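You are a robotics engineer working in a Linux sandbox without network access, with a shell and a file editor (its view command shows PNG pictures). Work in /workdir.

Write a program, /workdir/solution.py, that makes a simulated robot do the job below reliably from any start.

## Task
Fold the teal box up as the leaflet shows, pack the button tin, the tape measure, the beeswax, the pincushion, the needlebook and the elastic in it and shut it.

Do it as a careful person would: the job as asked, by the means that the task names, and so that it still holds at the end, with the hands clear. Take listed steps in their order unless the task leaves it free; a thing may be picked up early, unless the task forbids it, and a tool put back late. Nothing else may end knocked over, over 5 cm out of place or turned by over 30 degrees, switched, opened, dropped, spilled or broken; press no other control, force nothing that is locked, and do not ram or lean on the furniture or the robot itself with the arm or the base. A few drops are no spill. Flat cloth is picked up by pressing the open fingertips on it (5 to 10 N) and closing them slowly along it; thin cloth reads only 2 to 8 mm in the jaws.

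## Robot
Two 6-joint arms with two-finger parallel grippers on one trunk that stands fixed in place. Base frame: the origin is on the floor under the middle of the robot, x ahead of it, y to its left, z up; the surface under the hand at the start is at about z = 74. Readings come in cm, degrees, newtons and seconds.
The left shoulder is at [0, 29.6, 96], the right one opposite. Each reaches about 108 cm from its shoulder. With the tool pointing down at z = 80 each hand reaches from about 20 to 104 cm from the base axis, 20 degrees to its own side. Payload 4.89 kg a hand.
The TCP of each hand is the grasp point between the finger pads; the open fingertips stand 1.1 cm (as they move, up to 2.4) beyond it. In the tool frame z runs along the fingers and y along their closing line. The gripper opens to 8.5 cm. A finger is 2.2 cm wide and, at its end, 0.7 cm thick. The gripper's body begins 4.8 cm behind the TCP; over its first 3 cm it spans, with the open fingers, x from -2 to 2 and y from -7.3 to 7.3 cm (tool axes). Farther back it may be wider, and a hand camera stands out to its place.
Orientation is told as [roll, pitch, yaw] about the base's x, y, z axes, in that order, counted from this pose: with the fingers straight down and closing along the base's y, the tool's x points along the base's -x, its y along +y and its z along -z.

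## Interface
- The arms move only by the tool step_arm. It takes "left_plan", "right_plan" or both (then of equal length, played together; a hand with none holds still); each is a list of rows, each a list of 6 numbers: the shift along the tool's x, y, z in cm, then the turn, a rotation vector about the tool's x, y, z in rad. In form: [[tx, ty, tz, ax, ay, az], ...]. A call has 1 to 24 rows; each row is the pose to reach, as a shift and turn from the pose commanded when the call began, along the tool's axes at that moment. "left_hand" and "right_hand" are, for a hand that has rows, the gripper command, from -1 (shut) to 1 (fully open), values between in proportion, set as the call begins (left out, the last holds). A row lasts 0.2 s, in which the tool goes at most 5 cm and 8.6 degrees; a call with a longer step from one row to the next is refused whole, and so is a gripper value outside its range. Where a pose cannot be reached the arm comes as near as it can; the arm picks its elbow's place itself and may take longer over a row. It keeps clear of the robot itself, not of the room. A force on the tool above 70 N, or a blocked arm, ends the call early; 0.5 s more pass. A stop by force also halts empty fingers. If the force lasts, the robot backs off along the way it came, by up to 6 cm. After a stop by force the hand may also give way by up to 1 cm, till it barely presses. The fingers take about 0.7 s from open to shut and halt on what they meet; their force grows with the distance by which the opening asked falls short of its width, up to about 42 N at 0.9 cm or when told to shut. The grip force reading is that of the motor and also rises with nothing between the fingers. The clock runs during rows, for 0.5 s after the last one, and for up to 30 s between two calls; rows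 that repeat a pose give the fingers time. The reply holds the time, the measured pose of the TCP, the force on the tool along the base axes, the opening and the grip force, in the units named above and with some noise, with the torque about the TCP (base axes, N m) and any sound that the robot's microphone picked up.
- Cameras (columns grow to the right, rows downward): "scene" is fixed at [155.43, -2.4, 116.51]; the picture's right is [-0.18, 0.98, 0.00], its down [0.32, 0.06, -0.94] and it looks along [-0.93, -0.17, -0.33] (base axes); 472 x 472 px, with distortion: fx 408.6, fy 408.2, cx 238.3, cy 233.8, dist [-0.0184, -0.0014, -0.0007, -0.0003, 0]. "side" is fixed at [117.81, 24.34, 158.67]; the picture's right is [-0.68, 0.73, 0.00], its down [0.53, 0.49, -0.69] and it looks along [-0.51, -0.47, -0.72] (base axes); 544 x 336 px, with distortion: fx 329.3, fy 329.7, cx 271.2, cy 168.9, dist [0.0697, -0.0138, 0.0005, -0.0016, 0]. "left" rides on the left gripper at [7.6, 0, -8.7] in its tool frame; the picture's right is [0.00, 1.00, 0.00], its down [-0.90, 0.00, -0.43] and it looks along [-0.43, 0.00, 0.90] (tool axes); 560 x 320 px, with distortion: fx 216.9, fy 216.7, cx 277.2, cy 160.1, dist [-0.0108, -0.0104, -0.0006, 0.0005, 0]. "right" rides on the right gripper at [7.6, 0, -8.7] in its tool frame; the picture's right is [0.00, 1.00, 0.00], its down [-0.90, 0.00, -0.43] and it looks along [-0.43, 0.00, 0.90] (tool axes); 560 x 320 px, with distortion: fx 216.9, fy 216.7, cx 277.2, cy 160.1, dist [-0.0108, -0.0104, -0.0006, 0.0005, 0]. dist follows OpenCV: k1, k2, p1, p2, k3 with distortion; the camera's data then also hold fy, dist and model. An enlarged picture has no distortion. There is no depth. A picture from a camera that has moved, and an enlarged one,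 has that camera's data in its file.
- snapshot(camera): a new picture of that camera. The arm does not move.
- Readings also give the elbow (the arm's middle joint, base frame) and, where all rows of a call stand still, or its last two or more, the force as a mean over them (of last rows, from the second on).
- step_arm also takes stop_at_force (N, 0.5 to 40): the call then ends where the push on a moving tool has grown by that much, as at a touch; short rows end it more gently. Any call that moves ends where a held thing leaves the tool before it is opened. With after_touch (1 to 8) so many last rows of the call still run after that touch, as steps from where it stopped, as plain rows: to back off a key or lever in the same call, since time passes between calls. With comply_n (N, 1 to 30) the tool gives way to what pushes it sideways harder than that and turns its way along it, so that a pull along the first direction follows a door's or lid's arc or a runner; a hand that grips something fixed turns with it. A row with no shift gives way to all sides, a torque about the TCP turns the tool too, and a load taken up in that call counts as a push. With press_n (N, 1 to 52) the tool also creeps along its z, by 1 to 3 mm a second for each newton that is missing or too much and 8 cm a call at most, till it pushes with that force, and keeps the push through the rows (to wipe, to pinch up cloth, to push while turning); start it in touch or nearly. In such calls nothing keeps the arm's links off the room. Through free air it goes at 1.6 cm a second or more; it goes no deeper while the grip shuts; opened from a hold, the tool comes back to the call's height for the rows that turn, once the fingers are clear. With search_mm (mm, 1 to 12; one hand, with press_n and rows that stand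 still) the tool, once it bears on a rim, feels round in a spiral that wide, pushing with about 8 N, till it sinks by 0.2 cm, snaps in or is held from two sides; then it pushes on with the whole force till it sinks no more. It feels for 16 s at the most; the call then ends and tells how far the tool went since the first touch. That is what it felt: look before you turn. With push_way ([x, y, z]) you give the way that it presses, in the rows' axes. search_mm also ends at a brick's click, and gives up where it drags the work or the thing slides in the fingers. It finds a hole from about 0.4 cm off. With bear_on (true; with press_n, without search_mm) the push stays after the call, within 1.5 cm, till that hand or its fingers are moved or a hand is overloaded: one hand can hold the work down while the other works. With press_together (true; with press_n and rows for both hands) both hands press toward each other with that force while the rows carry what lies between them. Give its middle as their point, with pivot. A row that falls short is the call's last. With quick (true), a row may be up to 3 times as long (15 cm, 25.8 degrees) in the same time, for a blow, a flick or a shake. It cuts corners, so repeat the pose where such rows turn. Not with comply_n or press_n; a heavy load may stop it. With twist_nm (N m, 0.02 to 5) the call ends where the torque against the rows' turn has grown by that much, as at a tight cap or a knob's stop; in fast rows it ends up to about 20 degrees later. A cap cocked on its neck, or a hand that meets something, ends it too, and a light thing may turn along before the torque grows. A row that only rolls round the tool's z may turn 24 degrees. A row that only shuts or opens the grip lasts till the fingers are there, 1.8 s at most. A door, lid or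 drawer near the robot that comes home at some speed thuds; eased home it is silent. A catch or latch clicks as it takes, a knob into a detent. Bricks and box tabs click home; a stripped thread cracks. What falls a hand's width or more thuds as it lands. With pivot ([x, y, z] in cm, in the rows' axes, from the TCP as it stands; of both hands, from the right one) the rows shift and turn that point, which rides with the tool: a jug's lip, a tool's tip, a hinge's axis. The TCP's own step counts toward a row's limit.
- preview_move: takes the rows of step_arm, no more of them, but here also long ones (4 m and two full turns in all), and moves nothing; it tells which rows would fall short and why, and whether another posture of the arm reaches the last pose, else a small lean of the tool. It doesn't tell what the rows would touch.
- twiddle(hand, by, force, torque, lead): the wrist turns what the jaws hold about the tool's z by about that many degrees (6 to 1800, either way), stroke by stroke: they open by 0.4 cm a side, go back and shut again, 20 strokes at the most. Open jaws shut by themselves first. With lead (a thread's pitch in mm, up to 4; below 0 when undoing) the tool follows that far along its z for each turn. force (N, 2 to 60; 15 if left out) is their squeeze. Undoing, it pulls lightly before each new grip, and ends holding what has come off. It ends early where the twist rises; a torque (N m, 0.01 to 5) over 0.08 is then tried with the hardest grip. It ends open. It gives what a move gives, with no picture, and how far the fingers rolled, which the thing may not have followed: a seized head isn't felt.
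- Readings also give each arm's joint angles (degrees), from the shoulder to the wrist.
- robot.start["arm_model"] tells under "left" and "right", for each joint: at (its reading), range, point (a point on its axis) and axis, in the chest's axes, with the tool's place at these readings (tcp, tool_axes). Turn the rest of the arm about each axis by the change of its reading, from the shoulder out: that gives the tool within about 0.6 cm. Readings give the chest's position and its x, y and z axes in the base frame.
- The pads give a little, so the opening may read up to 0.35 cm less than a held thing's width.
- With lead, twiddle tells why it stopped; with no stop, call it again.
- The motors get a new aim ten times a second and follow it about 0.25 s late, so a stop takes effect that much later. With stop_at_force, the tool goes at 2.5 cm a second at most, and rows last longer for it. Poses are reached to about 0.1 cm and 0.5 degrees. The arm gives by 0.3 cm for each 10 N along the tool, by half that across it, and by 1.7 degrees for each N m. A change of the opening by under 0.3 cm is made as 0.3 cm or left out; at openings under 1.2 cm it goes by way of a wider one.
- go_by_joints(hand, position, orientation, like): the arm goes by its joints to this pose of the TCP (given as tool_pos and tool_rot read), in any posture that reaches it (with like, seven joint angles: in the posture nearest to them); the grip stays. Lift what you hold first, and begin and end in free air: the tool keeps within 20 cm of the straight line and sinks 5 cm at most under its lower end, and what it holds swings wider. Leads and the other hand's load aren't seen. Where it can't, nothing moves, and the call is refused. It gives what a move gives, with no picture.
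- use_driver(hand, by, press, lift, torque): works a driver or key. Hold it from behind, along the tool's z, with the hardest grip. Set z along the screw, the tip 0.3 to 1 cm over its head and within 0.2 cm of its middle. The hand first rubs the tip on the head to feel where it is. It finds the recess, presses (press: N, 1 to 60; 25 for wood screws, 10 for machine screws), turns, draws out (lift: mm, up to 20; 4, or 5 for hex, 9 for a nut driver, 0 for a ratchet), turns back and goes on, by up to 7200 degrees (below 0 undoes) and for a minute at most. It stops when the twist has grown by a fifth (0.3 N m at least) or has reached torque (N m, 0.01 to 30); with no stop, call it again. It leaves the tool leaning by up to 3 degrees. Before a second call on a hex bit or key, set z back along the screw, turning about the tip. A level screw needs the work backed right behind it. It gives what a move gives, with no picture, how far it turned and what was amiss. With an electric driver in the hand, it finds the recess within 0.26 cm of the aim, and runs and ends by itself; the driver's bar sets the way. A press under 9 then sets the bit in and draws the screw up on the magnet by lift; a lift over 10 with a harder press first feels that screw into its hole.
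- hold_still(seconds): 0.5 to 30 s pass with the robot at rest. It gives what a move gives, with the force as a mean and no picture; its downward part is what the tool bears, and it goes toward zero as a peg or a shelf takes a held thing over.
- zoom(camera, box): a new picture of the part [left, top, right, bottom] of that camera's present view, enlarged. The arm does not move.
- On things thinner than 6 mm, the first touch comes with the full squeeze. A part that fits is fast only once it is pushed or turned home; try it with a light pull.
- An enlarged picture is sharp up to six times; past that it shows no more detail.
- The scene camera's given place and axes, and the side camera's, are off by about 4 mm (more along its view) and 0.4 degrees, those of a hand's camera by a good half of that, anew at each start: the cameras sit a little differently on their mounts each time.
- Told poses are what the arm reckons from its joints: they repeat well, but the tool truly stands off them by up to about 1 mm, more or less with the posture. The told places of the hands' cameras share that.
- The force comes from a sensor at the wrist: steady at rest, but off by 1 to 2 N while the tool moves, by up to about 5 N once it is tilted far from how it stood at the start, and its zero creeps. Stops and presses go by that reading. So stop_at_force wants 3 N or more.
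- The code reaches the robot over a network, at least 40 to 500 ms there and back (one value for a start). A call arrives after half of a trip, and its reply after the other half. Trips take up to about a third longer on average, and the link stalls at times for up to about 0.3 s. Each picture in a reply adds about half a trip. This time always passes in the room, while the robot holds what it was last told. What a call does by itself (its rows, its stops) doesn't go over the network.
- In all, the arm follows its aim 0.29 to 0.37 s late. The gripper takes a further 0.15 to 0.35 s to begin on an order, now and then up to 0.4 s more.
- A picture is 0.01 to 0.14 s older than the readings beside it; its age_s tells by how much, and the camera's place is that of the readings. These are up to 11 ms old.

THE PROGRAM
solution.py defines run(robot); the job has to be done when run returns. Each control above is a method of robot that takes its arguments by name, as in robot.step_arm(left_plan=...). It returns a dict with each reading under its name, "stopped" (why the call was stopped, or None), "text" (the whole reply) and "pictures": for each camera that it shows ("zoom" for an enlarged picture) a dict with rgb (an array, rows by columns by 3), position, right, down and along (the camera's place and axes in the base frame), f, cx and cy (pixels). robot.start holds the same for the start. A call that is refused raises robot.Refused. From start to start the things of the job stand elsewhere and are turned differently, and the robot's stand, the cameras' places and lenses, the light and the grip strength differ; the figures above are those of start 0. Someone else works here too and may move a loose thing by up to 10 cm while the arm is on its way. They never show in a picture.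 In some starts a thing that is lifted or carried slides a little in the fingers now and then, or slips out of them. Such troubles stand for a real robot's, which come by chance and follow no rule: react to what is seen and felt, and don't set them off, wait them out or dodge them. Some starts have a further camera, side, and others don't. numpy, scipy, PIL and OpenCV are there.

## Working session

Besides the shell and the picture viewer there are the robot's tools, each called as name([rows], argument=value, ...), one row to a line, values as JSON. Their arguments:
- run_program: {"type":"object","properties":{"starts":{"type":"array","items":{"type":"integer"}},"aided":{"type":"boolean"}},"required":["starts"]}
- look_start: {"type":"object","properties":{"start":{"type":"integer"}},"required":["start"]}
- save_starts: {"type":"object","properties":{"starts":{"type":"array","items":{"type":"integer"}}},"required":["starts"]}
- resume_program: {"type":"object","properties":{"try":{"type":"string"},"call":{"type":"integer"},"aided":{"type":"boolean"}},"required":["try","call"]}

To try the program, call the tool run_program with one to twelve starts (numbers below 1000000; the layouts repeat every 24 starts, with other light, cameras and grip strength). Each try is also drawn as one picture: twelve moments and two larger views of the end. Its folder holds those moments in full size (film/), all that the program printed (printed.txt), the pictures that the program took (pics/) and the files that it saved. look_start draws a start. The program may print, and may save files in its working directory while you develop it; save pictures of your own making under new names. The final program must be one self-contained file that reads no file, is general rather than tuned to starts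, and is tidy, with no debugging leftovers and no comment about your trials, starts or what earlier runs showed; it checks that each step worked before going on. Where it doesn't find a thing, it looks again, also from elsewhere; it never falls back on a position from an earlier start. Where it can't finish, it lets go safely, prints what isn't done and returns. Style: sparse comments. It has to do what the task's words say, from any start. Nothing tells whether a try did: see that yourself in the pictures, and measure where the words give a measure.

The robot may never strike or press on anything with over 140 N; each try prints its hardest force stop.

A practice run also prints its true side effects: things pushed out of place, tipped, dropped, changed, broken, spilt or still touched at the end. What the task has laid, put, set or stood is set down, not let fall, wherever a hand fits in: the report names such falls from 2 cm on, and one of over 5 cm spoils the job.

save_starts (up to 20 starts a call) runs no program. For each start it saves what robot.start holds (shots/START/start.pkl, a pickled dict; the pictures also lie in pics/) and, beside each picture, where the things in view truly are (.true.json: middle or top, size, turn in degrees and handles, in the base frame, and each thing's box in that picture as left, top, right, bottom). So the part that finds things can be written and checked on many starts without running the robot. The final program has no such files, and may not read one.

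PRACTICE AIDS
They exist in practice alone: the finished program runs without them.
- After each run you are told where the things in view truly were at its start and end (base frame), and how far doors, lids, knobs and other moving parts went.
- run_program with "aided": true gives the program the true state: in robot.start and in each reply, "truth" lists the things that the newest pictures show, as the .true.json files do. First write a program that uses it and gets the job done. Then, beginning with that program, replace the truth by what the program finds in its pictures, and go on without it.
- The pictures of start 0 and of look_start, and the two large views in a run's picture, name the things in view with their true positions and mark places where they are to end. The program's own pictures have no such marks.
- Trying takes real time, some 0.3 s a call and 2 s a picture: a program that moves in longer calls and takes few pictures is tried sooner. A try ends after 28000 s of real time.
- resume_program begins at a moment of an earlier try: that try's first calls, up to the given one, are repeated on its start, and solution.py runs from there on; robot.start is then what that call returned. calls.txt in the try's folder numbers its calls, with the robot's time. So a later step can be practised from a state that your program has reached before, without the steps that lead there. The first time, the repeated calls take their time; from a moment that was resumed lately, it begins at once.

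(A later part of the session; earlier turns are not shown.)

```bash
cd /workdir; for s in 17 3; do echo == $s; cut -c1-190 runs/048_start$s/log.txt | grep -v ' fold \| hold ' | tail -60; done
```

```text
== 17
15 l height 74.11 seen 73.96 [-16.7   4.5   0.6] F [0. 0. 2.] w 0.0 H-1
25 t48  0.00 [ 37.3 -11.1] -10.1  
34 t67  0.00 [36.6 -9.6] -4.0  
44 t87  0.00 [36.4 -9.2] -2.4  
58 t124  0.02 [36.5 -9.4] -2.2 P=88 
68 t157  0.00 [36.6 -9.3] -2.3 PF=91 PB=89 
84 t200  0.02 [36.3 -9.5] -3.0 N=90(87) ERR [-0.04 -0.26] -0.5
turn in the right ears: the ear is caught
94 t224  0.00 [35.7 -7.4] 2.0 NB=0(-25) 
turn in the right ears: the ear is caught
106 t253  0.01 [34.9 -5.2] 7.1 NF=7 NB=0(-25) ERR [-0.09 -0.3 ] -0.5
115 t273  0.00 [36.3 -7.6] 2.3 NB=-26 
turn in the right ears: the ear is caught
127 t302  0.00 [35.1 -4.8] 8.7  ERR [-0.06 -0.28] -0.3
136 t322  0.00 [36.1 -6.8] 4.6  
145 t341  0.00 [36.1 -6.9] 4.4  
154 t360  0.00 [36.2 -6.9] 4.1  
163 t378  0.00 [36.2 -7.1] 3.8  
172 t396  0.00 [36.2 -7.2] 3.5 PF=102(90) 
turn in the right ears: could not slide the blank into reach
178 t404  0.00 [36.2 -7.1] 3.7 PF=102(90) 
TROUBLE could not turn in the right ears
== 3
119 t284  0.00 [38.8 -8.9] 1.2 FW=29(25) 
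129 r shut [ 7.9 -0.   1. ] F [9. 2. 1.] w 1.95 H43
131 r pulled [8.6 0.1 1. ] F [-17.   2. -10.] w 1.39 H42
 ! 133 heard: click, click']
134 r shut [ 8.7 -0.1  0.8] F [ 3. -1.  0.] w 0.92 H43
135 r pushed [ 8.7 -0.1  0.8] F [-4. -0.  9.] w 0.92 H42
139 t329  0.00 [39.2 -8.9] 1.6 FW=91 WT=90(83) IW=90(96) 
141 r seat [ 8.3 -0.   5.6] F [-4. -3. 22.] w 0.0 H42
145 t342  0.00 [38.9 -9. ] 1.3 N=92 
161 t378  0.00 [38.7 -8.7] 1.6 NB=96(92) NW=98(94) 
177 t419  0.00 [38.6 -8.6] 2.0 PW=99 
185 t443  0.00 [38.7 -8.6] 1.8 FL=50 
199 t477  0.00 [38.7 -8.9] 1.4 BW=26 NB=92 NW=93 
204 things  bu91[ 0.7 -0.4  0. ] ta94 be65[0.8 0.3 0. ] pi82 ne95 el86
207 things  bu92
209 r ground 74.88 yaw -237 lean 44 span 6.8 [ 42.5 -25.9   1. ] F [-1. -1.  2.] w 6.83 H0
210 things  bu85
212 r gripped gf 19 [ 42.3 -25.8   1.6] F [-0. -1.  1.] w 4.55 H0
214 r above [ 4.1 -6.3  7.4] F [-0. -1.  2.] w 4.55 H0
216 r set -0.03 [ 4.2 -6.3  1.1] F [-0. -1.  2.] w 4.55 H0
220 things  bu95
220 t522  0.00 [38.9 -8.7] 2.1 PW=96 
223 things  ta94 be71 pi86 ne95
225 r ground 74.90 yaw -182 lean 18 span 6.8 [ 33.1 -16.2   0.5] F [ 0. -0.  2.] w 6.83 H0
226 things  ta95 be65 pi92
228 r gripped gf 19 [ 32.9 -16.3   1.2] F [ 0. -1.  1.] w 4.52 H0
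230 r above [-0.7 -0.4  6.9] F [-0. -1.  1.] w 4.52 H-0
232 r set 0.03 [-0.7 -0.4  0.7] F [ 0. -0.  2.] w 4.52 H-0
236 things  bu96 ta95
236 t550  0.00 [39.  -8.7] 2.1  ERR [ 0.3  -0.03] 0.2
240 things  be87
242 r ground 74.92 yaw -163 lean 36 span 6.0 [42.7 -7.4  1.1] F [ 0. -1.  2.] w 6.01 H-0
243 things 
pack the beeswax: it is not where it was
 ! 246 right hand out of reach, approached as far as the arm can: row 19 (row 19: joint 3 at its end (1 is at the shoulder); short by 0.1 cm and 6.0 degree
 ! 247 right hand out of reach, approached as far as the arm can: row 1 (row 1: joint 3 at its end (1 is at the shoulder); short by 0.1 cm and 6.0 degrees)
 ! 248 right hand out of reach, approached as far as the arm can: row 1 (row 1: joint 3 at its end (1 is at the shoulder); short by 0.1 cm and 6.0 degrees)
 ! 249 right hand out of reach, approached as far as the arm can: row 14 (row 14: joint 6 at its end (1 is at the shoulder); short by 0.2 cm and 10.0 degre
250 things  be77 ne94 el86
 ! 252 right hand out of reach, approached as far as the arm can: row 2 (row 2: joint 6 at its end (1 is at the shoulder); short by 1.1 cm and 7.0 degrees)
pack the beeswax: the right hand fell short
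 ! 255 right hand out of reach, approached as far as the arm can: row 12 (row 12: joint 3 at its end (1 is at the shoulder); short by 0.1 cm and 6.0 degree
 ! 256 right hand out of reach, approached as far as the arm can: row 1 (row 1: joint 3 at its end (1 is at the shoulder); short by 0.1 cm and 6.0 degrees)
pack the beeswax: the right hand fell short
 ! 259 right hand out of reach, approached as far as the arm can: row 1 (row 1: joint 3 at its end (1 is at the shoulder); short by 0.1 cm and 7.0 degrees)
 ! 260 right hand out of reach, approached as far as the arm can: row 1 (row 1: joint 3 at its end (1 is at the shoulder); short by 0.1 cm and 6.0 degrees)
pack the beeswax: the right hand fell short
 ! 263 right hand out of reach, approached as far as the arm can: row 1 (row 1: joint 3 at its end (1 is at the shoulder); short by 0.1 cm and 7.0 degrees)
 ! 264 right hand out of reach, approached as far as the arm can: row 1 (row 1: joint 3 at its end (1 is at the shoulder); short by 0.1 cm and 6.0 degrees)
pack the beeswax: the right hand fell short
 ! 267 right hand out of reach, approached as far as the arm can: row 1 (row 1: joint 3 at its end (1 is at the shoulder); short by 0.1 cm and 7.0 degrees)
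 ! 268 right hand out of reach, approached as far as the arm can: row 1 (row 1: joint 3 at its end (1 is at the shoulder); short by 0.1 cm and 7.0 degrees)
pack the beeswax: the right hand fell short
 ! 271 right hand out of reach, approached as far as the arm can: row 1 (row 1: joint 3 at its end (1 is at the shoulder); short by 0.1 cm and 7.0 degrees)
 ! 272 right hand out of reach, approached as far as the arm can: row 1 (row 1: joint 3 at its end (1 is at the shoulder); short by 0.1 cm and 6.0 degrees)
pack the beeswax: the right hand fell short
 ! 275 right hand out of reach, approached as far as the arm can: row 1 (row 1: joint 3 at its end (1 is at the shoulder); short by 0.1 cm and 7.0 degrees)
 ! 276 right hand out of reach, approached as far as the arm can: row 1 (row 1: joint 3 at its end (1 is at the shoulder); short by 0.1 cm and 6.0 degrees)
pack the beeswax: the right hand fell short
TROUBLE could not pack the beeswax
```

```bash
cd /workdir && for s in 10; do echo == $s; cut -c1-170 runs/048_start$s/log.txt | grep -v 'things\|ground\|gripped\|above'; done
```

```text
== 10
15 l height 74.09 seen 73.90 [-16.8   4.5   0.6] F [0. 1. 1.] w 0.0 H-0
25 t40  0.00 [ 39.7 -10.3] -6.2  
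34 t57  0.00 [39.2 -8.8] -1.3  
50 t93  0.03 [39.2 -9. ] -1.2 P=86 
62 t127  0.00 [39.2 -9. ] -1.3 PF=88 PB=90 
79 t168  0.00 [39.2 -9. ] -1.6  
89 t197  0.01 [39.2 -8.9] -1.4 N=93 
turn in the right ears: the ear is caught
97 t217  0.00 [38. -7.] 3.3 NF=5 NB=0(-38) 
113 t260  0.00 [38.1 -7.1] 2.9 NF=90(94) NB=89 
128 t295  0.00 [38.  -7.1] 3.4 WT=88 
135 t312  0.00 [38.  -7.2] 3.1 FW=29 
 ! 143 stopped in row 4 (right hand): the held thing left the tool']
146 r shut [7.6 0.  1. ] F [-1.  0.  4.] w 2.53 H44
147 r pulled [8.3 0.1 1.2] F [-13.   3.  -5.] w 1.65 H42
150 r shut [8.6 0.  0.9] F [ 7. -0. -0.] w 0.92 H43
151 r pushed [8.7 0.  0.9] F [-7. -2. 11.] w 0.92 H42
 ! 152 heard: click, click']
155 t355  0.00 [38.2 -7.1] 3.8 FW=88 WT=90(82) IW=90(97) P=89 
157 r seat [8.3 0.  5.6] F [-5. -1. 21.] w 0.0 H42
160 t367  0.00 [38.3 -7.2] 3.4  
177 t400  0.00 [38.  -7.2] 3.4  
186 t429  0.00 [38.  -7.1] 3.3 NB=96(89) NW=104 
202 t468  0.00 [37.8 -7. ] 3.9 PW=99 NB=96(89) 
211 t492  0.00 [38.  -6.9] 4.1 FL=51 NB=96(89) 
225 t526  0.00 [38.  -7.2] 3.4 BW=25 PW=95 NW=92 
241 r set -0.03 [ 4.1 -6.5  1.1] F [ 2. -1.  1.] w 4.51 H0
245 t568  0.00 [38.  -7.4] 4.0 P=85(89) N=96(91) NB=86(89) ERR [-0.06 -0.47] -0.1
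256 r set -0.01 [-0.7 -0.3  0.6] F [ 0. -1.  1.] w 4.49 H0
260 t594  0.00 [38.  -7.4] 4.0 N=96(91) ERR [-0.04 -0.48] -0.2
273 r set -0.01 [4.1 6.6 1.1] F [-1. -1. -0.] w 3.76 H0
278 t639  0.00 [37.9 -7.4] 4.0 N=96(91) ERR [-0.09 -0.43] -0.1
289 r set 0.04 [4.6 0.4 0.8] F [-0. -2.  0.] w 4.49 H-0
293 t667  0.00 [38.  -7.5] 4.1 N=96(91) NB=84(89) ERR [-0.05 -0.49] -0.0
304 r set 0.08 [-4.2 -5.4  1.1] F [ 1. -1.  2.] w 3.85 H-1
308 t698  0.00 [37.9 -7.4] 3.9 NB=83(89) ERR [-0.09 -0.42] -0.2
314 t712  0.00 [38.  -7.4] 4.1 WT=78(92) BW=30 N=96(91) NB=83(89) ERR [-0.07 -0.45] -0.0
pack the elastic: it is not where it was
332 r set 0.07 [-3.9  4.   1. ] F [ 0. -1.  0.] w 2.97 H0
336 t748  0.00 [38.  -7.4] 4.1 WT=74(92) PW=100 NB=82(89) ERR [-0.04 -0.39] -0.0
344 r lid60 [ 7.  -0.  12.7] F [-3. -3.  2.] w 8.47 H22
349 r flap104 [ 4.7 -0.   9.7] F [ 3. -2.  2.] w 4.44 H0
350 r in [5.2 0.  7. ] F [ 3. -1.  1.] w 4.44 H1
352 r shut [5.5 0.  6.2] F [ 1. -1.  1.] w 4.49 H1
357 t800 DISAGREE 0.13 [38.  -7.4] 4.1 BW=90(55) LID=90(56) FL=90(-51) NB=82(89) ERR [-1.05 -1.  ] -1.5
359 t803  0.09 [38.3 -7.1] 5.4 FW=83 BW=58 LID=45(53) FL=129(-51) P=89 PW=119(96) N=100(91) NB=82(89) NW=100(89) ERR [-0.7  -0.72] 0.1
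TROUBLE could not shut the lid
```

```bash
cd /workdir; wc -l dev/*.py; cat mk.sh vw.sh
```

```text
    78 dev/aid.py
    22 dev/col.py
   244 dev/core.py
    49 dev/dbg.py
    30 dev/e1.py
    32 dev/e2.py
    27 dev/e3.py
    27 dev/e4.py
   405 dev/eyes.py
    74 dev/fake.py
    14 dev/geo.py
   655 dev/job.py
    22 dev/k1.py
    19 dev/k2.py
    16 dev/k3.py
     7 dev/k4.py
    12 dev/k5.py
    19 dev/k6.py
     7 dev/k7.py
     9 dev/k8.py
    21 dev/k9.py
    48 dev/kin.py
    46 dev/lay.py
    78 dev/lib.py
    19 dev/mont.py
   240 dev/ops.py
    11 dev/room.py
    20 dev/t1.py
    21 dev/t10.py
    21 dev/t11.py
    12 dev/t12.py
    28 dev/t2.py
    21 dev/t3.py
     9 dev/t4.py
     7 dev/t5.py
     6 dev/t6.py
    26 dev/t7.py
    30 dev/t8.py
    27 dev/t9.py
    28 dev/things.py
    22 dev/tl.py
     7 dev/vl.py
     9 dev/x1.py
     8 dev/x2.py
    16 dev/x3.py
    15 dev/x4.py
     2 dev/x5.py
  2566 total
#!/bin/bash
cd /workdir; cat dev/core.py dev/things.py dev/eyes.py dev/job.py dev/aid.py dev/$1.py > solution.py; python3 -m py_compile solution.py
#!/bin/bash
# montage of the latest run's v*.png : vw.sh cols width [first last]
cd /workdir; python3 - "$@" <<'P'
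import sys; sys.path.insert(0,'dev')
from tl import *
d=sorted(glob.glob('runs/*'))[-1]; F=sorted(glob.glob(d+'/v*.png')); a=[int(x) for x in sys.argv[1:]]
if len(a)>2: F=[f for f in F if a[2]<=int(f[-7:-4])<=a[3]]
mont([cv2.imread(f) for f in F],a[0],'dev/a.png',a[1])
P
```

```bash
cd /workdir; cat dev/core.py dev/things.py
```

```text
"""Folds the teal mailer box, packs the six sewing things in it and shuts the lid.

Lengths are in cm and angles in degrees. The box's frame has its origin on the mat under the middle of the
floor, x toward the front wall and y to the left. The table's frame has its origin at the mat's near left corner.
"""
import re
from collections import namedtuple

import cv2
import numpy as np
from scipy.spatial.transform import Rotation

HANDS = ('left', 'right')
OTHER = {'left': 'right', 'right': 'left'}
OUTWARD = {'left': 1, 'right': -1}
EX, EY, EZ = np.eye(3)
DOWN = np.diag([-1.0, 1.0, -1.0])
CARD = 0.3
TIP = 2.35
FINGER = 0.6
GIVE = 0.05
OPEN = 8.4


class Trouble(Exception):
    pass


def sind(a):
    return np.sin(np.radians(a))


def cosd(a):
    return np.cos(np.radians(a))


def wrap(a, period=360):
    return (a + period / 2) % period - period / 2


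def heading(v):
    return float(np.degrees(np.arctan2(v[1], v[0])))


def turn(axis, degrees):
    return Rotation.from_rotvec(np.radians(degrees) * np.asarray(axis, float)).as_matrix()


def rotvec(R):
    return Rotation.from_matrix(R).as_rotvec()


def attitude(yaw=0.0, lean=0.0, toward=EY):
    """Fingers down, turned by yaw, with the wrist leaning toward a level direction."""
    return turn(np.cross(EZ, toward), lean) @ turn(EZ, yaw) @ DOWN


def yaw_and_tilt(R):
    q = Rotation.from_matrix(R @ DOWN).as_quat()
    yaw = 2 * np.degrees(np.arctan2(q[2], q[3]))
    return yaw, np.degrees(rotvec(turn(EZ, -yaw) @ R @ DOWN))


def tip_reach(width):
    """How far the fingertips stand beyond the TCP at an opening."""
    return float(np.interp(width, [0, 2, 4, 6, 7.5, 8.5], [2.35, 2.36, 2.19, 1.85, 1.45, 1.08]))


class Frame:
    def __init__(self, origin, yaw):
        self.origin, self.yaw = np.array(origin, float), float(yaw)
        self.axes = turn(EZ, yaw)

    def world(self, p):
        return self.origin + np.asarray(p, float) @ self.axes.T

    def local(self, p):
        return (np.asarray(p, float) - self.origin) @ self.axes

    def pose(self, point, R, offset=(0, 0, TIP)):
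        """The TCP pose that puts the tool's point `offset` at `point` with attitude R."""
        R = self.axes @ R
        return self.world(point) - R @ np.asarray(offset, float), R


class Chain:
    """One arm's kinematics, in the base frame."""
    JOINTS = [0, 1, 3, 4, 5, 6]

    def __init__(self, start, hand):
        model = start['arm_model'][hand]
        chest, axes = np.array(start['chest position']), np.array(start['chest axes'])
        self.at, self.range, points, directions = (np.array(model[k], float)[self.JOINTS]
                                                   for k in ('at', 'range', 'point', 'axis'))
        self.points, self.directions = chest + points @ axes, directions @ axes
        self.sense = np.sign(self.directions[0, 2])
        self.tool = chest + np.array(model['tcp']) @ axes, (np.array(model['tool_axes']) @ axes).T

    def forward(self, q):
        R, t, points, directions = np.eye(3), np.zeros(3), [], []
        for point, direction, by in zip(self.points, self.directions, q - self.at):
            points.append(R @ point + t)
            directions.append(R @ direction)
            Q = turn(directions[-1], by)
            R, t = Q @ R, Q @ (t - points[-1]) + points[-1]
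        return R @ self.tool[0] + t, R @ self.tool[1], np.array(points), np.array(directions)

    def solve(self, pose):
        """The joint angles for a pose, or None if it is out of reach."""
        q = self.at.copy()
        q[0] += self.sense * wrap(heading(pose[0] - self.points[0]) - heading(self.tool[0] - self.points[0]))
        q[5] = wrap(q[0] - self.sense * yaw_and_tilt(pose[1])[0])
        for _ in range(60):
            p, R, points, directions = self.forward(q)
            miss = np.r_[pose[0] - p, 30 * rotvec(pose[1] @ R.T)]
            if np.linalg.norm(miss) < 0.05:
                q[5] = wrap(q[5])
                return q
            J = np.c_[np.cross(directions, p - points), 30 * directions].T
            miss *= min(1, 10 / np.linalg.norm(miss))
            q += np.degrees(np.linalg.solve(J.T @ J + 0.5 * np.eye(6), J.T @ miss))
            q[:5] = np.clip(q[:5], *self.range[:5].T)
        return None

    def reach(self, pose):
        """The joint angles for a pose that leaves the joints some play, or None."""
        q = self.solve(pose)
        return q if q is not None and q[2] > 13 and abs(q[5]) < self.range[5, 1] - 1.5 else None


class Arms:
    def __init__(self, robot):
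        self.robot, self.reply = robot, robot.start
        self.chains = {h: Chain(robot.start, h) for h in HANDS}
        self.aim = {h: self.pose(h) for h in HANDS}
        self.heard = ''

    def pose(self, hand):
        R = Rotation.from_euler('xyz', self.reply[hand + '_tool_rot'], degrees=True).as_matrix()
        return np.array(self.reply[hand + '_tool_pos'], float), R @ DOWN

    def tip(self, hand, offset=(0, 0, TIP)):
        p, R = self.pose(hand)
        return p + R @ np.asarray(offset, float)

    def force(self, hand):
        return np.array(self.reply[hand + '_ft_force'], float)

    def width(self, hand):
        return self.reply[hand + '_grip_width']

    def rows(self, hand, way, step, swing):
        rows, (p, R) = [], self.aim[hand]
        for q, Q in way:
            w = np.degrees(rotvec(R.T @ Q))
            n = max(1, int(np.ceil(max(np.linalg.norm(q - p) / step, np.linalg.norm(w) / swing) - 1e-6)))
            rows += [(p + (q - p) * i / n, R @ turn(w, i / n)) for i in range(1, n + 1)]
            p, R = q, Q
        return rows

    def play(self, rows, options):
        plans = {}
        for hand, poses in rows.items():
            p, R = self.aim[hand]
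            plans[hand + '_plan'] = [np.r_[R.T @ (q - p), rotvec(R.T @ Q)].tolist() for q, Q in poses]
        self.reply = self.robot.step_arm(**plans, **options)
        self.heard += ' '.join(re.findall(r'heard:.*', self.reply['text']))
        stopped = self.reply['stopped']
        for hand, poses in rows.items():
            if f'{hand} hand out of reach' in self.reply['text'] and np.linalg.norm(self.pose(hand)[0] - poses[-1][0]) > 1.2:
                stopped = stopped or f'the {hand} hand fell short'
        for hand, poses in rows.items():
            p, R = self.pose(hand) if stopped else poses[-1]
            self.aim[hand] = p, poses[-1][1] if stopped and 'as was asked' in stopped else R
        return stopped

    def move(self, ways, step=4.0, swing=7.5, rest=0, grip=None, carrying=False, **options):
        """Plays the ways (lists of TCP poses) of one or both hands; says whether a wanted touch ended them."""
        for hand, width in (grip or {}).items():
            options[hand + '_hand'] = float(np.clip(width / 4.25 - 1, -1, 1))
        ways = {h: list(way) + [way[-1]] * rest for h, way in ways.items()}
        for _ in range(40):
            rows = {h: self.rows(h, way, step, swing) for h, way in ways.items()}
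            count = max(map(len, rows.values()))
            rows = {h: r + [r[-1]] * (count - len(r)) for h, r in rows.items()}
            done = min(count, 24)
            stopped = self.play({h: r[:done] for h, r in rows.items()}, options)
            if stopped and 'left the tool' in stopped and not carrying:
                # Card that slides between the fingers counts as a lost hold; the way goes on.
                row = re.search(r'stopped in row (\d+)', self.reply['text'])
                done = min(int(row.group(1)), count) - 1 if row else 0
            elif stopped and 'as was asked' in stopped:
                return True
            elif stopped:
                raise Trouble(stopped)
            if done == count:
                return False
            ways = {h: r[done:] for h, r in rows.items()}
        raise Trouble('the arm keeps stopping')

    def go(self, hand, *way, grip=None, **options):
        return self.move({hand: way or [self.aim[hand]]}, grip=None if grip is None else {hand: grip}, **options)

    def across(self, hand, start, end):
        """A straight way that turns the tool in the direction that the wrist's range allows."""
        chain = self.chains[hand]
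        a, b = chain.solve(start), chain.solve(end)
        if b is None:
            raise Trouble('a place is out of reach')
        if a is None:
            a = np.array(self.reply[hand + '_joint angles'])[Chain.JOINTS]
        first, last = (np.hstack([p, *yaw_and_tilt(R)]) for p, R in (start, end))
        roughly = first[3] + chain.sense * (b[0] - b[5] - a[0] + a[5])
        last[3] = roughly + wrap(last[3] - roughly)
        stations = [first, last]
        if abs(last[3] - first[3]) > 140:
            pan = chain.sense * (b[0] - a[0])
            strain = [np.linalg.norm(s[:3] - chain.points[0]) + np.linalg.norm(s[4:]) for s in stations]
            spun = (first, last[3] - pan) if strain[0] < strain[1] else (last, first[3] + pan)
            stations.insert(1, np.r_[spun[0][:3], spun[1], spun[0][4:]])
        way = []
        for u, v in zip(stations, stations[1:]):
            n = int(max(np.linalg.norm((v - u)[:3]) / 3.9, np.linalg.norm((v - u)[3:]) / 7.3)) + 1
            way += [(s[:3], turn(EZ, s[3]) @ turn(s[4:], 1) @ DOWN) for s in np.linspace(u, v, n + 1)[1:]]
        return way

    def settle(self, hand):
        """In free air: takes the measured pose for the commanded one, if they have drifted apart."""
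        (p, R), (q, Q) = self.pose(hand), self.aim[hand]
        apart = np.linalg.norm(p - q) > 0.15 or np.trace(R.T @ Q) < 2.9998
        if apart:
            self.aim[hand] = p, R
        return apart

    def shifted(self, hand, by):
        p, R = self.aim[hand]
        return p + by, R

    def feel(self, hand, by, force=4.0, step=0.3, **options):
        """Moves until a touch; says whether there was one."""
        return self.go(hand, self.shifted(hand, by), step=step, stop_at_force=force, **options)

    def wait(self, seconds):
        self.reply = self.robot.hold_still(seconds=seconds)


Thing = namedtuple('Thing', 'width length height spot yaw lean')
THINGS = {
    'button tin': Thing(4.6, 0, 1.9, (3.7, -5.9), 130, 36),
    'tape measure': Thing(4.6, 0, 1.7, (-1.0, -0.3), 175, 18),
    'beeswax': Thing(3.8, 0, 1.7, (3.8, 6.3), 235, 36),
    'pincushion': Thing(4.6, 0, 2.0, (4.2, 0.4), 178, 21),
    'needlebook': Thing(3.8, 5.6, 1.7, (-3.9, -4.9), 53, 33),
    'elastic': Thing(3.0, 5.6, 1.7, (-4.3, 4.0), 180, 18),
}
MAT = (87.0, 40.7)
Seen = namedtuple('Seen', 'point yaw')
Grasp = namedtuple('Grasp', 'yaw lean span width')


def outline_of(name, seen):
    thing = THINGS[name]
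    if thing.length:
        flat = np.array([[1, 1, 0], [-1, 1, 0], [-1, -1, 0], [1, -1, 0]]) * [thing.length / 2, thing.width / 2, 0]
    else:
        flat = np.array([[cosd(a), sind(a), 0] for a in range(0, 360, 15)]) * thing.width / 2
    return Frame(*seen).world(flat)


def distance_to(name, seen, points):
    outline = np.float32(outline_of(name, seen)[:, :2])
    return np.array([-cv2.pointPolygonTest(outline, (float(x), float(y)), True) for x, y, _ in points])
```

```bash
cd /workdir; sed -n 1,340p dev/job.py
```

```text
class Job:
    def __init__(self, robot):
        self.arms = Arms(robot)
        self.eyes = Eyes(robot)
        self.workplace = self.front_hand = self.holding = None
        self.headroom = 13.0

    @property
    def table(self):
        return self.eyes.table

    @property
    def box(self):
        return self.eyes.box

    @property
    def angle(self):
        return self.eyes.angles

    # Moving about

    def over(self, hand, pose, height=None):
        """The way up, across and down to a pose."""
        (p, R), (q, Q) = self.arms.aim[hand], pose
        z = self.table.origin[2] + (height or self.headroom)
        up, above = (np.r_[p[:2], max(z, p[2])], R), (np.r_[q[:2], max(z, q[2])], Q)
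        return [up] * int(z > p[2]) + self.arms.across(hand, up, above) + [pose] * int(z > q[2])

    def travel(self, hand, pose, height=None, **options):
        if self.holding and self.holding[0] == hand:
            self.release()
        self.arms.go(hand, *self.over(hand, pose, height), **options)
        if self.arms.settle(hand):
            self.arms.go(hand, pose)

    def lift_off(self, hand, by=3.0):
        self.arms.go(hand, self.arms.shifted(hand, by * EZ), step=1.5)

    def hover(self, hand, place, R, height=0.0, **options):
        """Takes a hand to a place over the table, or as far toward it as the arm reaches."""
        p, R = self.table.pose(place, R, (0, 0, 0))
        for _ in range(12):
            if self.arms.chains[hand].reach((p + max(0, height - place[2]) * EZ, R)) is not None:
                break
            p -= 2 * self.table.axes @ EX
        self.travel(hand, (p, R), height, **options)

    def park(self, hand, x=-8.0, y=13.0, z=22.0, **options):
        """Takes a hand up beside the box, keeping the forearm over the mat."""
        p = self.table.local(self.box.origin) + [x, y * OUTWARD[hand], z]
        p[1] = max(p[1], 13 - MAT[1])
        self.hover(hand, p, attitude(), **options)

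    def look(self, hand, x=-8.0):
        for place in ((x, 8, 22), (x - 4, 14, 28), (x + 6, 10, 28)):
            self.park(hand, *place, grip=OPEN)
            if self.eyes.follow(self.eyes.shot(hand)):
                return
        raise Trouble('lost sight of the box')

    def bear(self, hand, pose_at, force):
        """Presses down with shut fingers and leaves the push on."""
        arms = self.arms
        zero = arms.force(hand)
        arms.go(hand, pose_at(-0.45), step=0.4)
        f = arms.force(hand) - zero
        if f[2] < 4:
            raise Trouble('nothing under the fingers to hold')
        arms.go(hand, arms.shifted(hand, np.r_[f[:2] * 0.025 * force / f[2], (f[2] - force) * 0.04]), step=0.4)
        arms.go(hand, press_n=force, push_way=(-arms.aim[hand][1][2]).tolist(), bear_on=True); dbg(self, hand, 'hold', 2)

    def hold(self, hand, x, y, force=32.0):
        """Holds the card down on the mat."""
        s = OUTWARD[hand]
        if not self.in_place(2.0):
            self.place_blank()
        if self.holding == (hand, x, y) and self.arms.force(hand)[2] > force - 12:
            return
        if self.holding and self.holding[0] != hand or self.box.local(self.arms.aim[OTHER[hand]][0])[1] * s > -7:
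            self.park(OTHER[hand], x - 5)

        def pose_at(z):
            return self.box.pose([x, y * s, CARD + z], attitude(-90 * s, 22, s * EY), (1.1, 0, TIP))

        self.travel(hand, pose_at(0.5), grip=0)
        self.holding = hand, x, y
        self.bear(hand, pose_at, force)

    def release(self):
        if self.holding:
            hand, self.holding = self.holding[0], None
            self.lift_off(hand, 4)
            self.arms.aim[hand] = self.arms.pose(hand)

    def back_off(self, hands=HANDS, height=None):
        """Takes the hands up and away from whatever they touch."""
        self.holding = None
        for hand in hands:
            self.arms.aim[hand] = self.arms.pose(hand)
            if self.arms.width(hand) > 0.4:
                self.arms.go(hand, grip=self.arms.width(hand) + 1.0, rest=3)
            self.lift_off(hand, max(0.5, self.table.origin[2] + (height or self.headroom) - self.arms.aim[hand][0][2]))
            self.arms.settle(hand)

    def ensure(self, what, done, action, hand, x=-8.0, tries=4):
        """Repeats an action until the pictures show that it has worked."""
        for attempt in range(tries):
            if done():
                return
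            try:
                action(attempt)
            except Trouble as trouble:
                print(f'{what}: {trouble}')
                self.back_off()
                self.park(OTHER[hand], x)
            self.look(hand, x)
        if not done():
            raise Trouble(f'could not {what}')

    # Placing the blank

    def get_bearings(self):
        arms = self.arms
        for yaw in (0, 60, -60):
            arms.move({h: [(arms.aim[h][0], attitude(yaw * OUTWARD[h]))] for h in HANDS})
            if self.eyes.get_bearings([self.eyes.shot(camera) for camera in ('scene', *HANDS)]):
                return
        raise Trouble('could not find the blank on its mat')

    def view_blank(self):
        """Pictures of the flat blank that agree with each other, from four sides."""
        for _ in range(3):
            x, pictures = self.table.local(self.box.origin)[0], []
            for hand, place, yaw in (('left', [x - 8, 2, 30], 0), ('right', [x + 4, -22, 30], 0),
                                     ('left', [x - 8, -3, 26], -90), ('right', [x - 4, -26, 28], 90)):
                self.hover(hand, place, attitude(yaw), 26 if yaw else 34, grip=OPEN)
                pictures.append(self.eyes.shot(hand))
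            if self.eyes.find_blank(pictures) and self.eyes.calibrate(pictures):
                return pictures
        raise Trouble('the pictures of the blank disagree')

    def feel_height(self):
        self.park('right', 4)
        R = turn(EZ, self.table.yaw - self.box.yaw) @ attitude(0, 10, EY)
        self.travel('left', self.box.pose([-17, 5, 2.0], R, (0, FINGER, TIP)), grip=0)
        if not self.arms.feel('left', -3.5 * EZ):
            raise Trouble('could not feel the table')
        height = self.arms.tip('left', (0, FINGER, TIP))[2] - CARD; dbg(self, 'left', 'height %.2f seen %.2f' % (height, self.box.origin[2]))
        self.lift_off('left')
        return height

    def survey(self):
        self.get_bearings()
        pictures = self.view_blank()
        self.eyes.calibrate(pictures, self.feel_height())
        far = self.table.world([MAT[0], -MAT[1] / 2, 0])
        self.front_hand = min(HANDS, key=lambda h: np.linalg.norm(self.arms.chains[h].points[0] - far))
        # The blank is worked along the mat's free side, as near as leaves room for a hand behind the lid's flap.
        behind = self.table.world([36.2 - 34.6, -8.5, 0])
        self.workplace = Frame(self.table.world([36.2 + np.clip(25.2 - behind[0], 0, 4), -8.5, 0]), self.table.yaw)

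    def slide(self, _):
        """Drags the blank over the mat under two fingertips."""
        arms, box, goal = self.arms, self.box, self.workplace
        shift, by = goal.origin - box.origin, wrap(goal.yaw - box.yaw)
        front, back, y = (10, -17, 5) if self.angle['left side'] < 20 else (3, -22, 2)
        spots = {self.front_hand: [front, y], OTHER[self.front_hand]: [back, y]}
        spots['right'][1] = np.clip(19 - MAT[1] - self.table.local(box.world([spots['right'][0], 0, 0]))[1], 1 - y, y)

        def pose(hand, frame, z):
            R = turn(EZ, self.table.yaw - box.yaw) @ attitude(0, 20 if hand == 'left' else 5, EY)
            return frame.pose([*spots[hand], z], R, (0, FINGER * (hand == 'left'), TIP))

        self.park(self.front_hand, 4)
        for hand in reversed(spots):
            self.travel(hand, pose(hand, box, 1.2), grip=0)
        arms.move({h: [pose(h, box, CARD - 0.35)] for h in HANDS}, step=0.5); dbg(self, 'left', 'slide', 2); dbg(self, 'right', 'slide', 2)
        frames = [Frame(box.origin + shift * t, box.yaw + by * t) for t in np.linspace(0, 1.08, 16)[1:]]
        arms.move({h: [pose(h, f, CARD - 0.35) for f in frames] for h in HANDS}, rest=1)
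        arms.move({h: [arms.shifted(h, 3 * EZ)] for h in HANDS}, step=1.5)
        self.eyes.box = goal
        self.park(self.front_hand, 4)

    def in_place(self, slack=1.0):
        off = self.workplace.local(self.box.origin) / slack
        return -0.7 < off[0] < 1.2 and -0.7 < off[1] < 1.1 and abs(wrap(self.box.yaw - self.table.yaw)) < 2.5 * slack

    def place_blank(self):
        self.ensure('slide the blank into reach', self.in_place, self.slide, OTHER[self.front_hand], -14, 5)

    # Folding

    def catch_edge(self, hand, at, length, out, push, clear):
        """Stands a finger on the mat and presses it against a panel's edge; gives its height, the edge's place and the give.

        A panel that already stands up a little offers no edge, and gives None.
        """
        arms, box = self.arms, self.box
        zero = arms.force(hand)
        for v in (-0.1, -0.4):
            # Tilted, so that only one of the two fingertips meets the mat.
            p, R = at(length + clear, v)
            Q = R @ turn(EX, 4)
            arms.go(hand, (p + TIP * (R - Q)[:, 2], Q), step=0.3)
            f = (arms.force(hand) - zero)[2]
            if f > 2.0:
                v += 0.03 * f + 0.02
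                break
        if v > 0.27:
            raise Trouble('the finger came down on the card')
        u = length - 0.4
        for first in (True, False, False, False):
            arms.go(hand, *[(arms.aim[hand][0] + 0.3 * EZ, Q), at(length + clear - 0.2, v)] * first, at(u, v), step=0.3)
            f = (arms.force(hand) - zero) @ box.axes @ out
            if f > push - 1.5:
                give = (arms.pose(hand)[0] - at(u, v)[0]) @ box.axes @ out; dbg(self, hand, 'edge v %.2f shift %.2f' % (v, u + give - length), 2)
                return v, u + give - length, give
            u -= GIVE * (push - f)
        return None

    def lift_edge(self, hand, at, length, out, push=12.0, clear=0.8):
        """Lifts a flat panel by friction on its edge and lets it spring back part of the way."""
        self.travel(hand, at(length + clear, 0.8), grip=0)
        caught = self.catch_edge(hand, at, length, out, push, clear)
        if not caught:
            return
        v, shift, give = caught
        up = [at(shift + (length - give) * cosd(a), v + length * sind(a)) for a in range(4, 61, 4)]
        back = [at(shift + (length + r) * cosd(a), v + length * sind(a)) for a, r in ((52, -0.2), (44, 0), (36, 0.4), (30, 1.6))]
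        self.arms.go(hand, *up, *back, step=1)

    def fold_panel(self, hand, name, hinge, out, length, angle, yaw=0.0, dwell=0.0):
        """Lifts a panel and pushes it over to `angle` by its outer face, which leaves a crease."""
        arms, box = self.arms, self.box
        hinge = np.r_[hinge, 0.0]
        nail = TIP * EZ - FINGER * attitude(yaw).T @ out
        r, now = length - 1.15, self.angle[name]

        def at(u, v, lean=0.0):
            return box.pose(hinge + u * out + v * EZ, attitude(yaw, lean, out), nail)

        def shove(a):
            if a < 90:
                return at(length * cosd(a) + 0.15 * sind(a), length * sind(a) - 1.0)
            return at(r * cosd(a) + 0.15 * sind(a), 0.15 + r * sind(a) - 0.15 * cosd(a), (a - 90) / 5)

        first = max(22, min(now, 90) - 15)
        if now < 30:
            self.lift_edge(hand, at, length, out)
        else:
            self.travel(hand, at(length + 1.0, length + 1.0), grip=0)
        self.eyes.expect(name, 0.58 * angle)
        arms.go(hand, at(length + 1.0, max(1.0, length * sind(first) - 1.0)),
                *map(shove, np.arange(first, angle, 8)), shove(angle), step=1.2, rest=1); dbg(self, hand, 'fold', 2)
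        if dwell:
            arms.wait(dwell)
        arms.go(hand, *map(shove, np.linspace(angle, 55, 7)), at(length, length + 2), step=2)

    def stretch(self, hand, point, R=DOWN):
        """The further lean toward the robot that a hand needs to work at a point of the box."""
        for lean in range(0, 25, 3):
            if self.arms.chains[hand].reach(self.box.pose(point, turn(EY, -lean) @ R)) is not None:
                return turn(EY, -lean)
        raise Trouble('the box is out of reach')

    def fold_ear(self, hand, end, pinch):
        """Sweeps an ear round with one finger and pinches it flat against its side wall."""
        arms, box, s = self.arms, self.box, OUTWARD[hand]
        root, span = np.array([8.35 * end, 9.65 * s, 0.0]), 7.0
        stretch = self.stretch(hand, root + [5 * end, 9 * s, 8])

        def at(along, inward, width=span, lean=0.0, z=2.3):
            return box.pose(root + [end * along, -s * inward, z], stretch @ attitude(0, lean, EY), (0, 0, tip_reach(width)))

        def sweep(a):
            back = 0.75 * np.interp(a, [70, 110], [1, 0])
            return at(4.2 * cosd(a) + 1.1 * sind(max(a, 0)), 4.2 * sind(a) - back - span / 2)

        self.travel(hand, at(3.3, -span / 2 - 5.4, lean=8 * (hand == 'right')), 10, grip=span)
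        self.eyes.expect(f'{hand} {"front" if end > 0 else "back"} ear', 90)
        if arms.go(hand, *map(sweep, np.linspace(-30, 130, 17)), at(-3.6, -0.2), step=1.5, stop_at_force=16):
            raise Trouble('the ear is caught')
        arms.go(hand, at(-3.6, 0.4, pinch), grip=pinch, rest=5); dbg(self, hand, 'pinched', 2)
        arms.go(hand, *[arms.aim[hand]] * 3, at(-3.6, 1.3, 3.3), at(-3.6, 1.3, 3.3, z=8.0), grip=3.3, step=1.2)

    def fold_side(self, hand):
        side, s = f'{hand} side', OUTWARD[hand]
        ears = {1: f'{hand} front ear', -1: f'{hand} back ear'}

        def wall(attempt):
            self.hold(OTHER[hand], 0, 4.5)
            self.fold_panel(hand, side, [0, 9.65 * s], s * EY, 5.35, min(168, 161 + 4 * attempt), dwell=3 + 3 * attempt)

        def turn_in(attempt):
            self.hold(OTHER[hand], 0, 4.5)
            for end, ear in ears.items():
                if self.angle[ear] < 78:
                    self.fold_ear(hand, end, 1.4 - 0.2 * attempt)

        self.ensure(f'fold up the {side}', lambda: self.angle[side] > 80, wall, hand)
        self.ensure(f'turn in the {hand} ears', lambda: all(self.angle[e] >= 78 for e in ears.values()), turn_in, hand)

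    def lift_front(self, hand):
        def at(u, v):
            return self.box.pose([8.65 + u + 1.1, 0, v], attitude())

        self.lift_edge(hand, at, 5.5, EX, clear=2.3)
        self.eyes.expect('front wall', 29)
        self.arms.go(hand, at(7.5, 4), at(7.5, 11))

    def tuck_front(self, hand):
        """Pushes the front wall up with one finger, rolls the inner wall over with the other and pinches it home."""
        arms, box = self.arms, self.box
        yaw = -90 * OUTWARD[hand]
        outward = attitude(yaw).T @ EX

        def at(x, z, width, lean=0.0):
            return box.pose([x, 0, z], attitude(yaw, lean, EX), outward * width / 2 + tip_reach(width) * EZ)

        def wall(a):
            return at(8.65 + 4.4 * cosd(a) + 0.15 * sind(a), 0.15 + 4.4 * sind(a) - 0.15 * cosd(a), 8.0,
                      np.interp(a, [30, 80], [25, 42]))

        self.travel(hand, at(15.5, 1.2, 8.0, 25), grip=8.0)
        arms.go(hand, *map(wall, range(20, 91, 10)), step=1.2)
        arms.go(hand, at(9.0, 4.55, 6.4, 42), grip=6.4, rest=2)
        arms.go(hand, at(9.0, 4.55, 4.8, 42), grip=4.8, rest=2)
        arms.go(hand, at(8.8, 4.5, 4.8, 15), at(8.8, 4.4, 4.8), swing=5)
        arms.go(hand, at(8.8, 3.3, 4.8), step=0.4); dbg(self, hand, 'down', 2)
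        for width, z in ((3.7, 2.6), (2.8, 2.2)):
            arms.go(hand, at(8.9, z, width), grip=width, rest=3)
        arms.go(hand, at(8.85, 0.9, 2.8), step=0.4); dbg(self, hand, 'low', 2)
        x = 8.85
        for _ in range(4):
            arms.go(hand, at(x, 0.9, arms.width(hand) - 0.4), grip=0, rest=5); dbg(self, hand, 'shut', 1)
            if arms.width(hand) < 1.15:
                break
            # The tabs drag on the floor: pulling out and up works them toward their slots.
```

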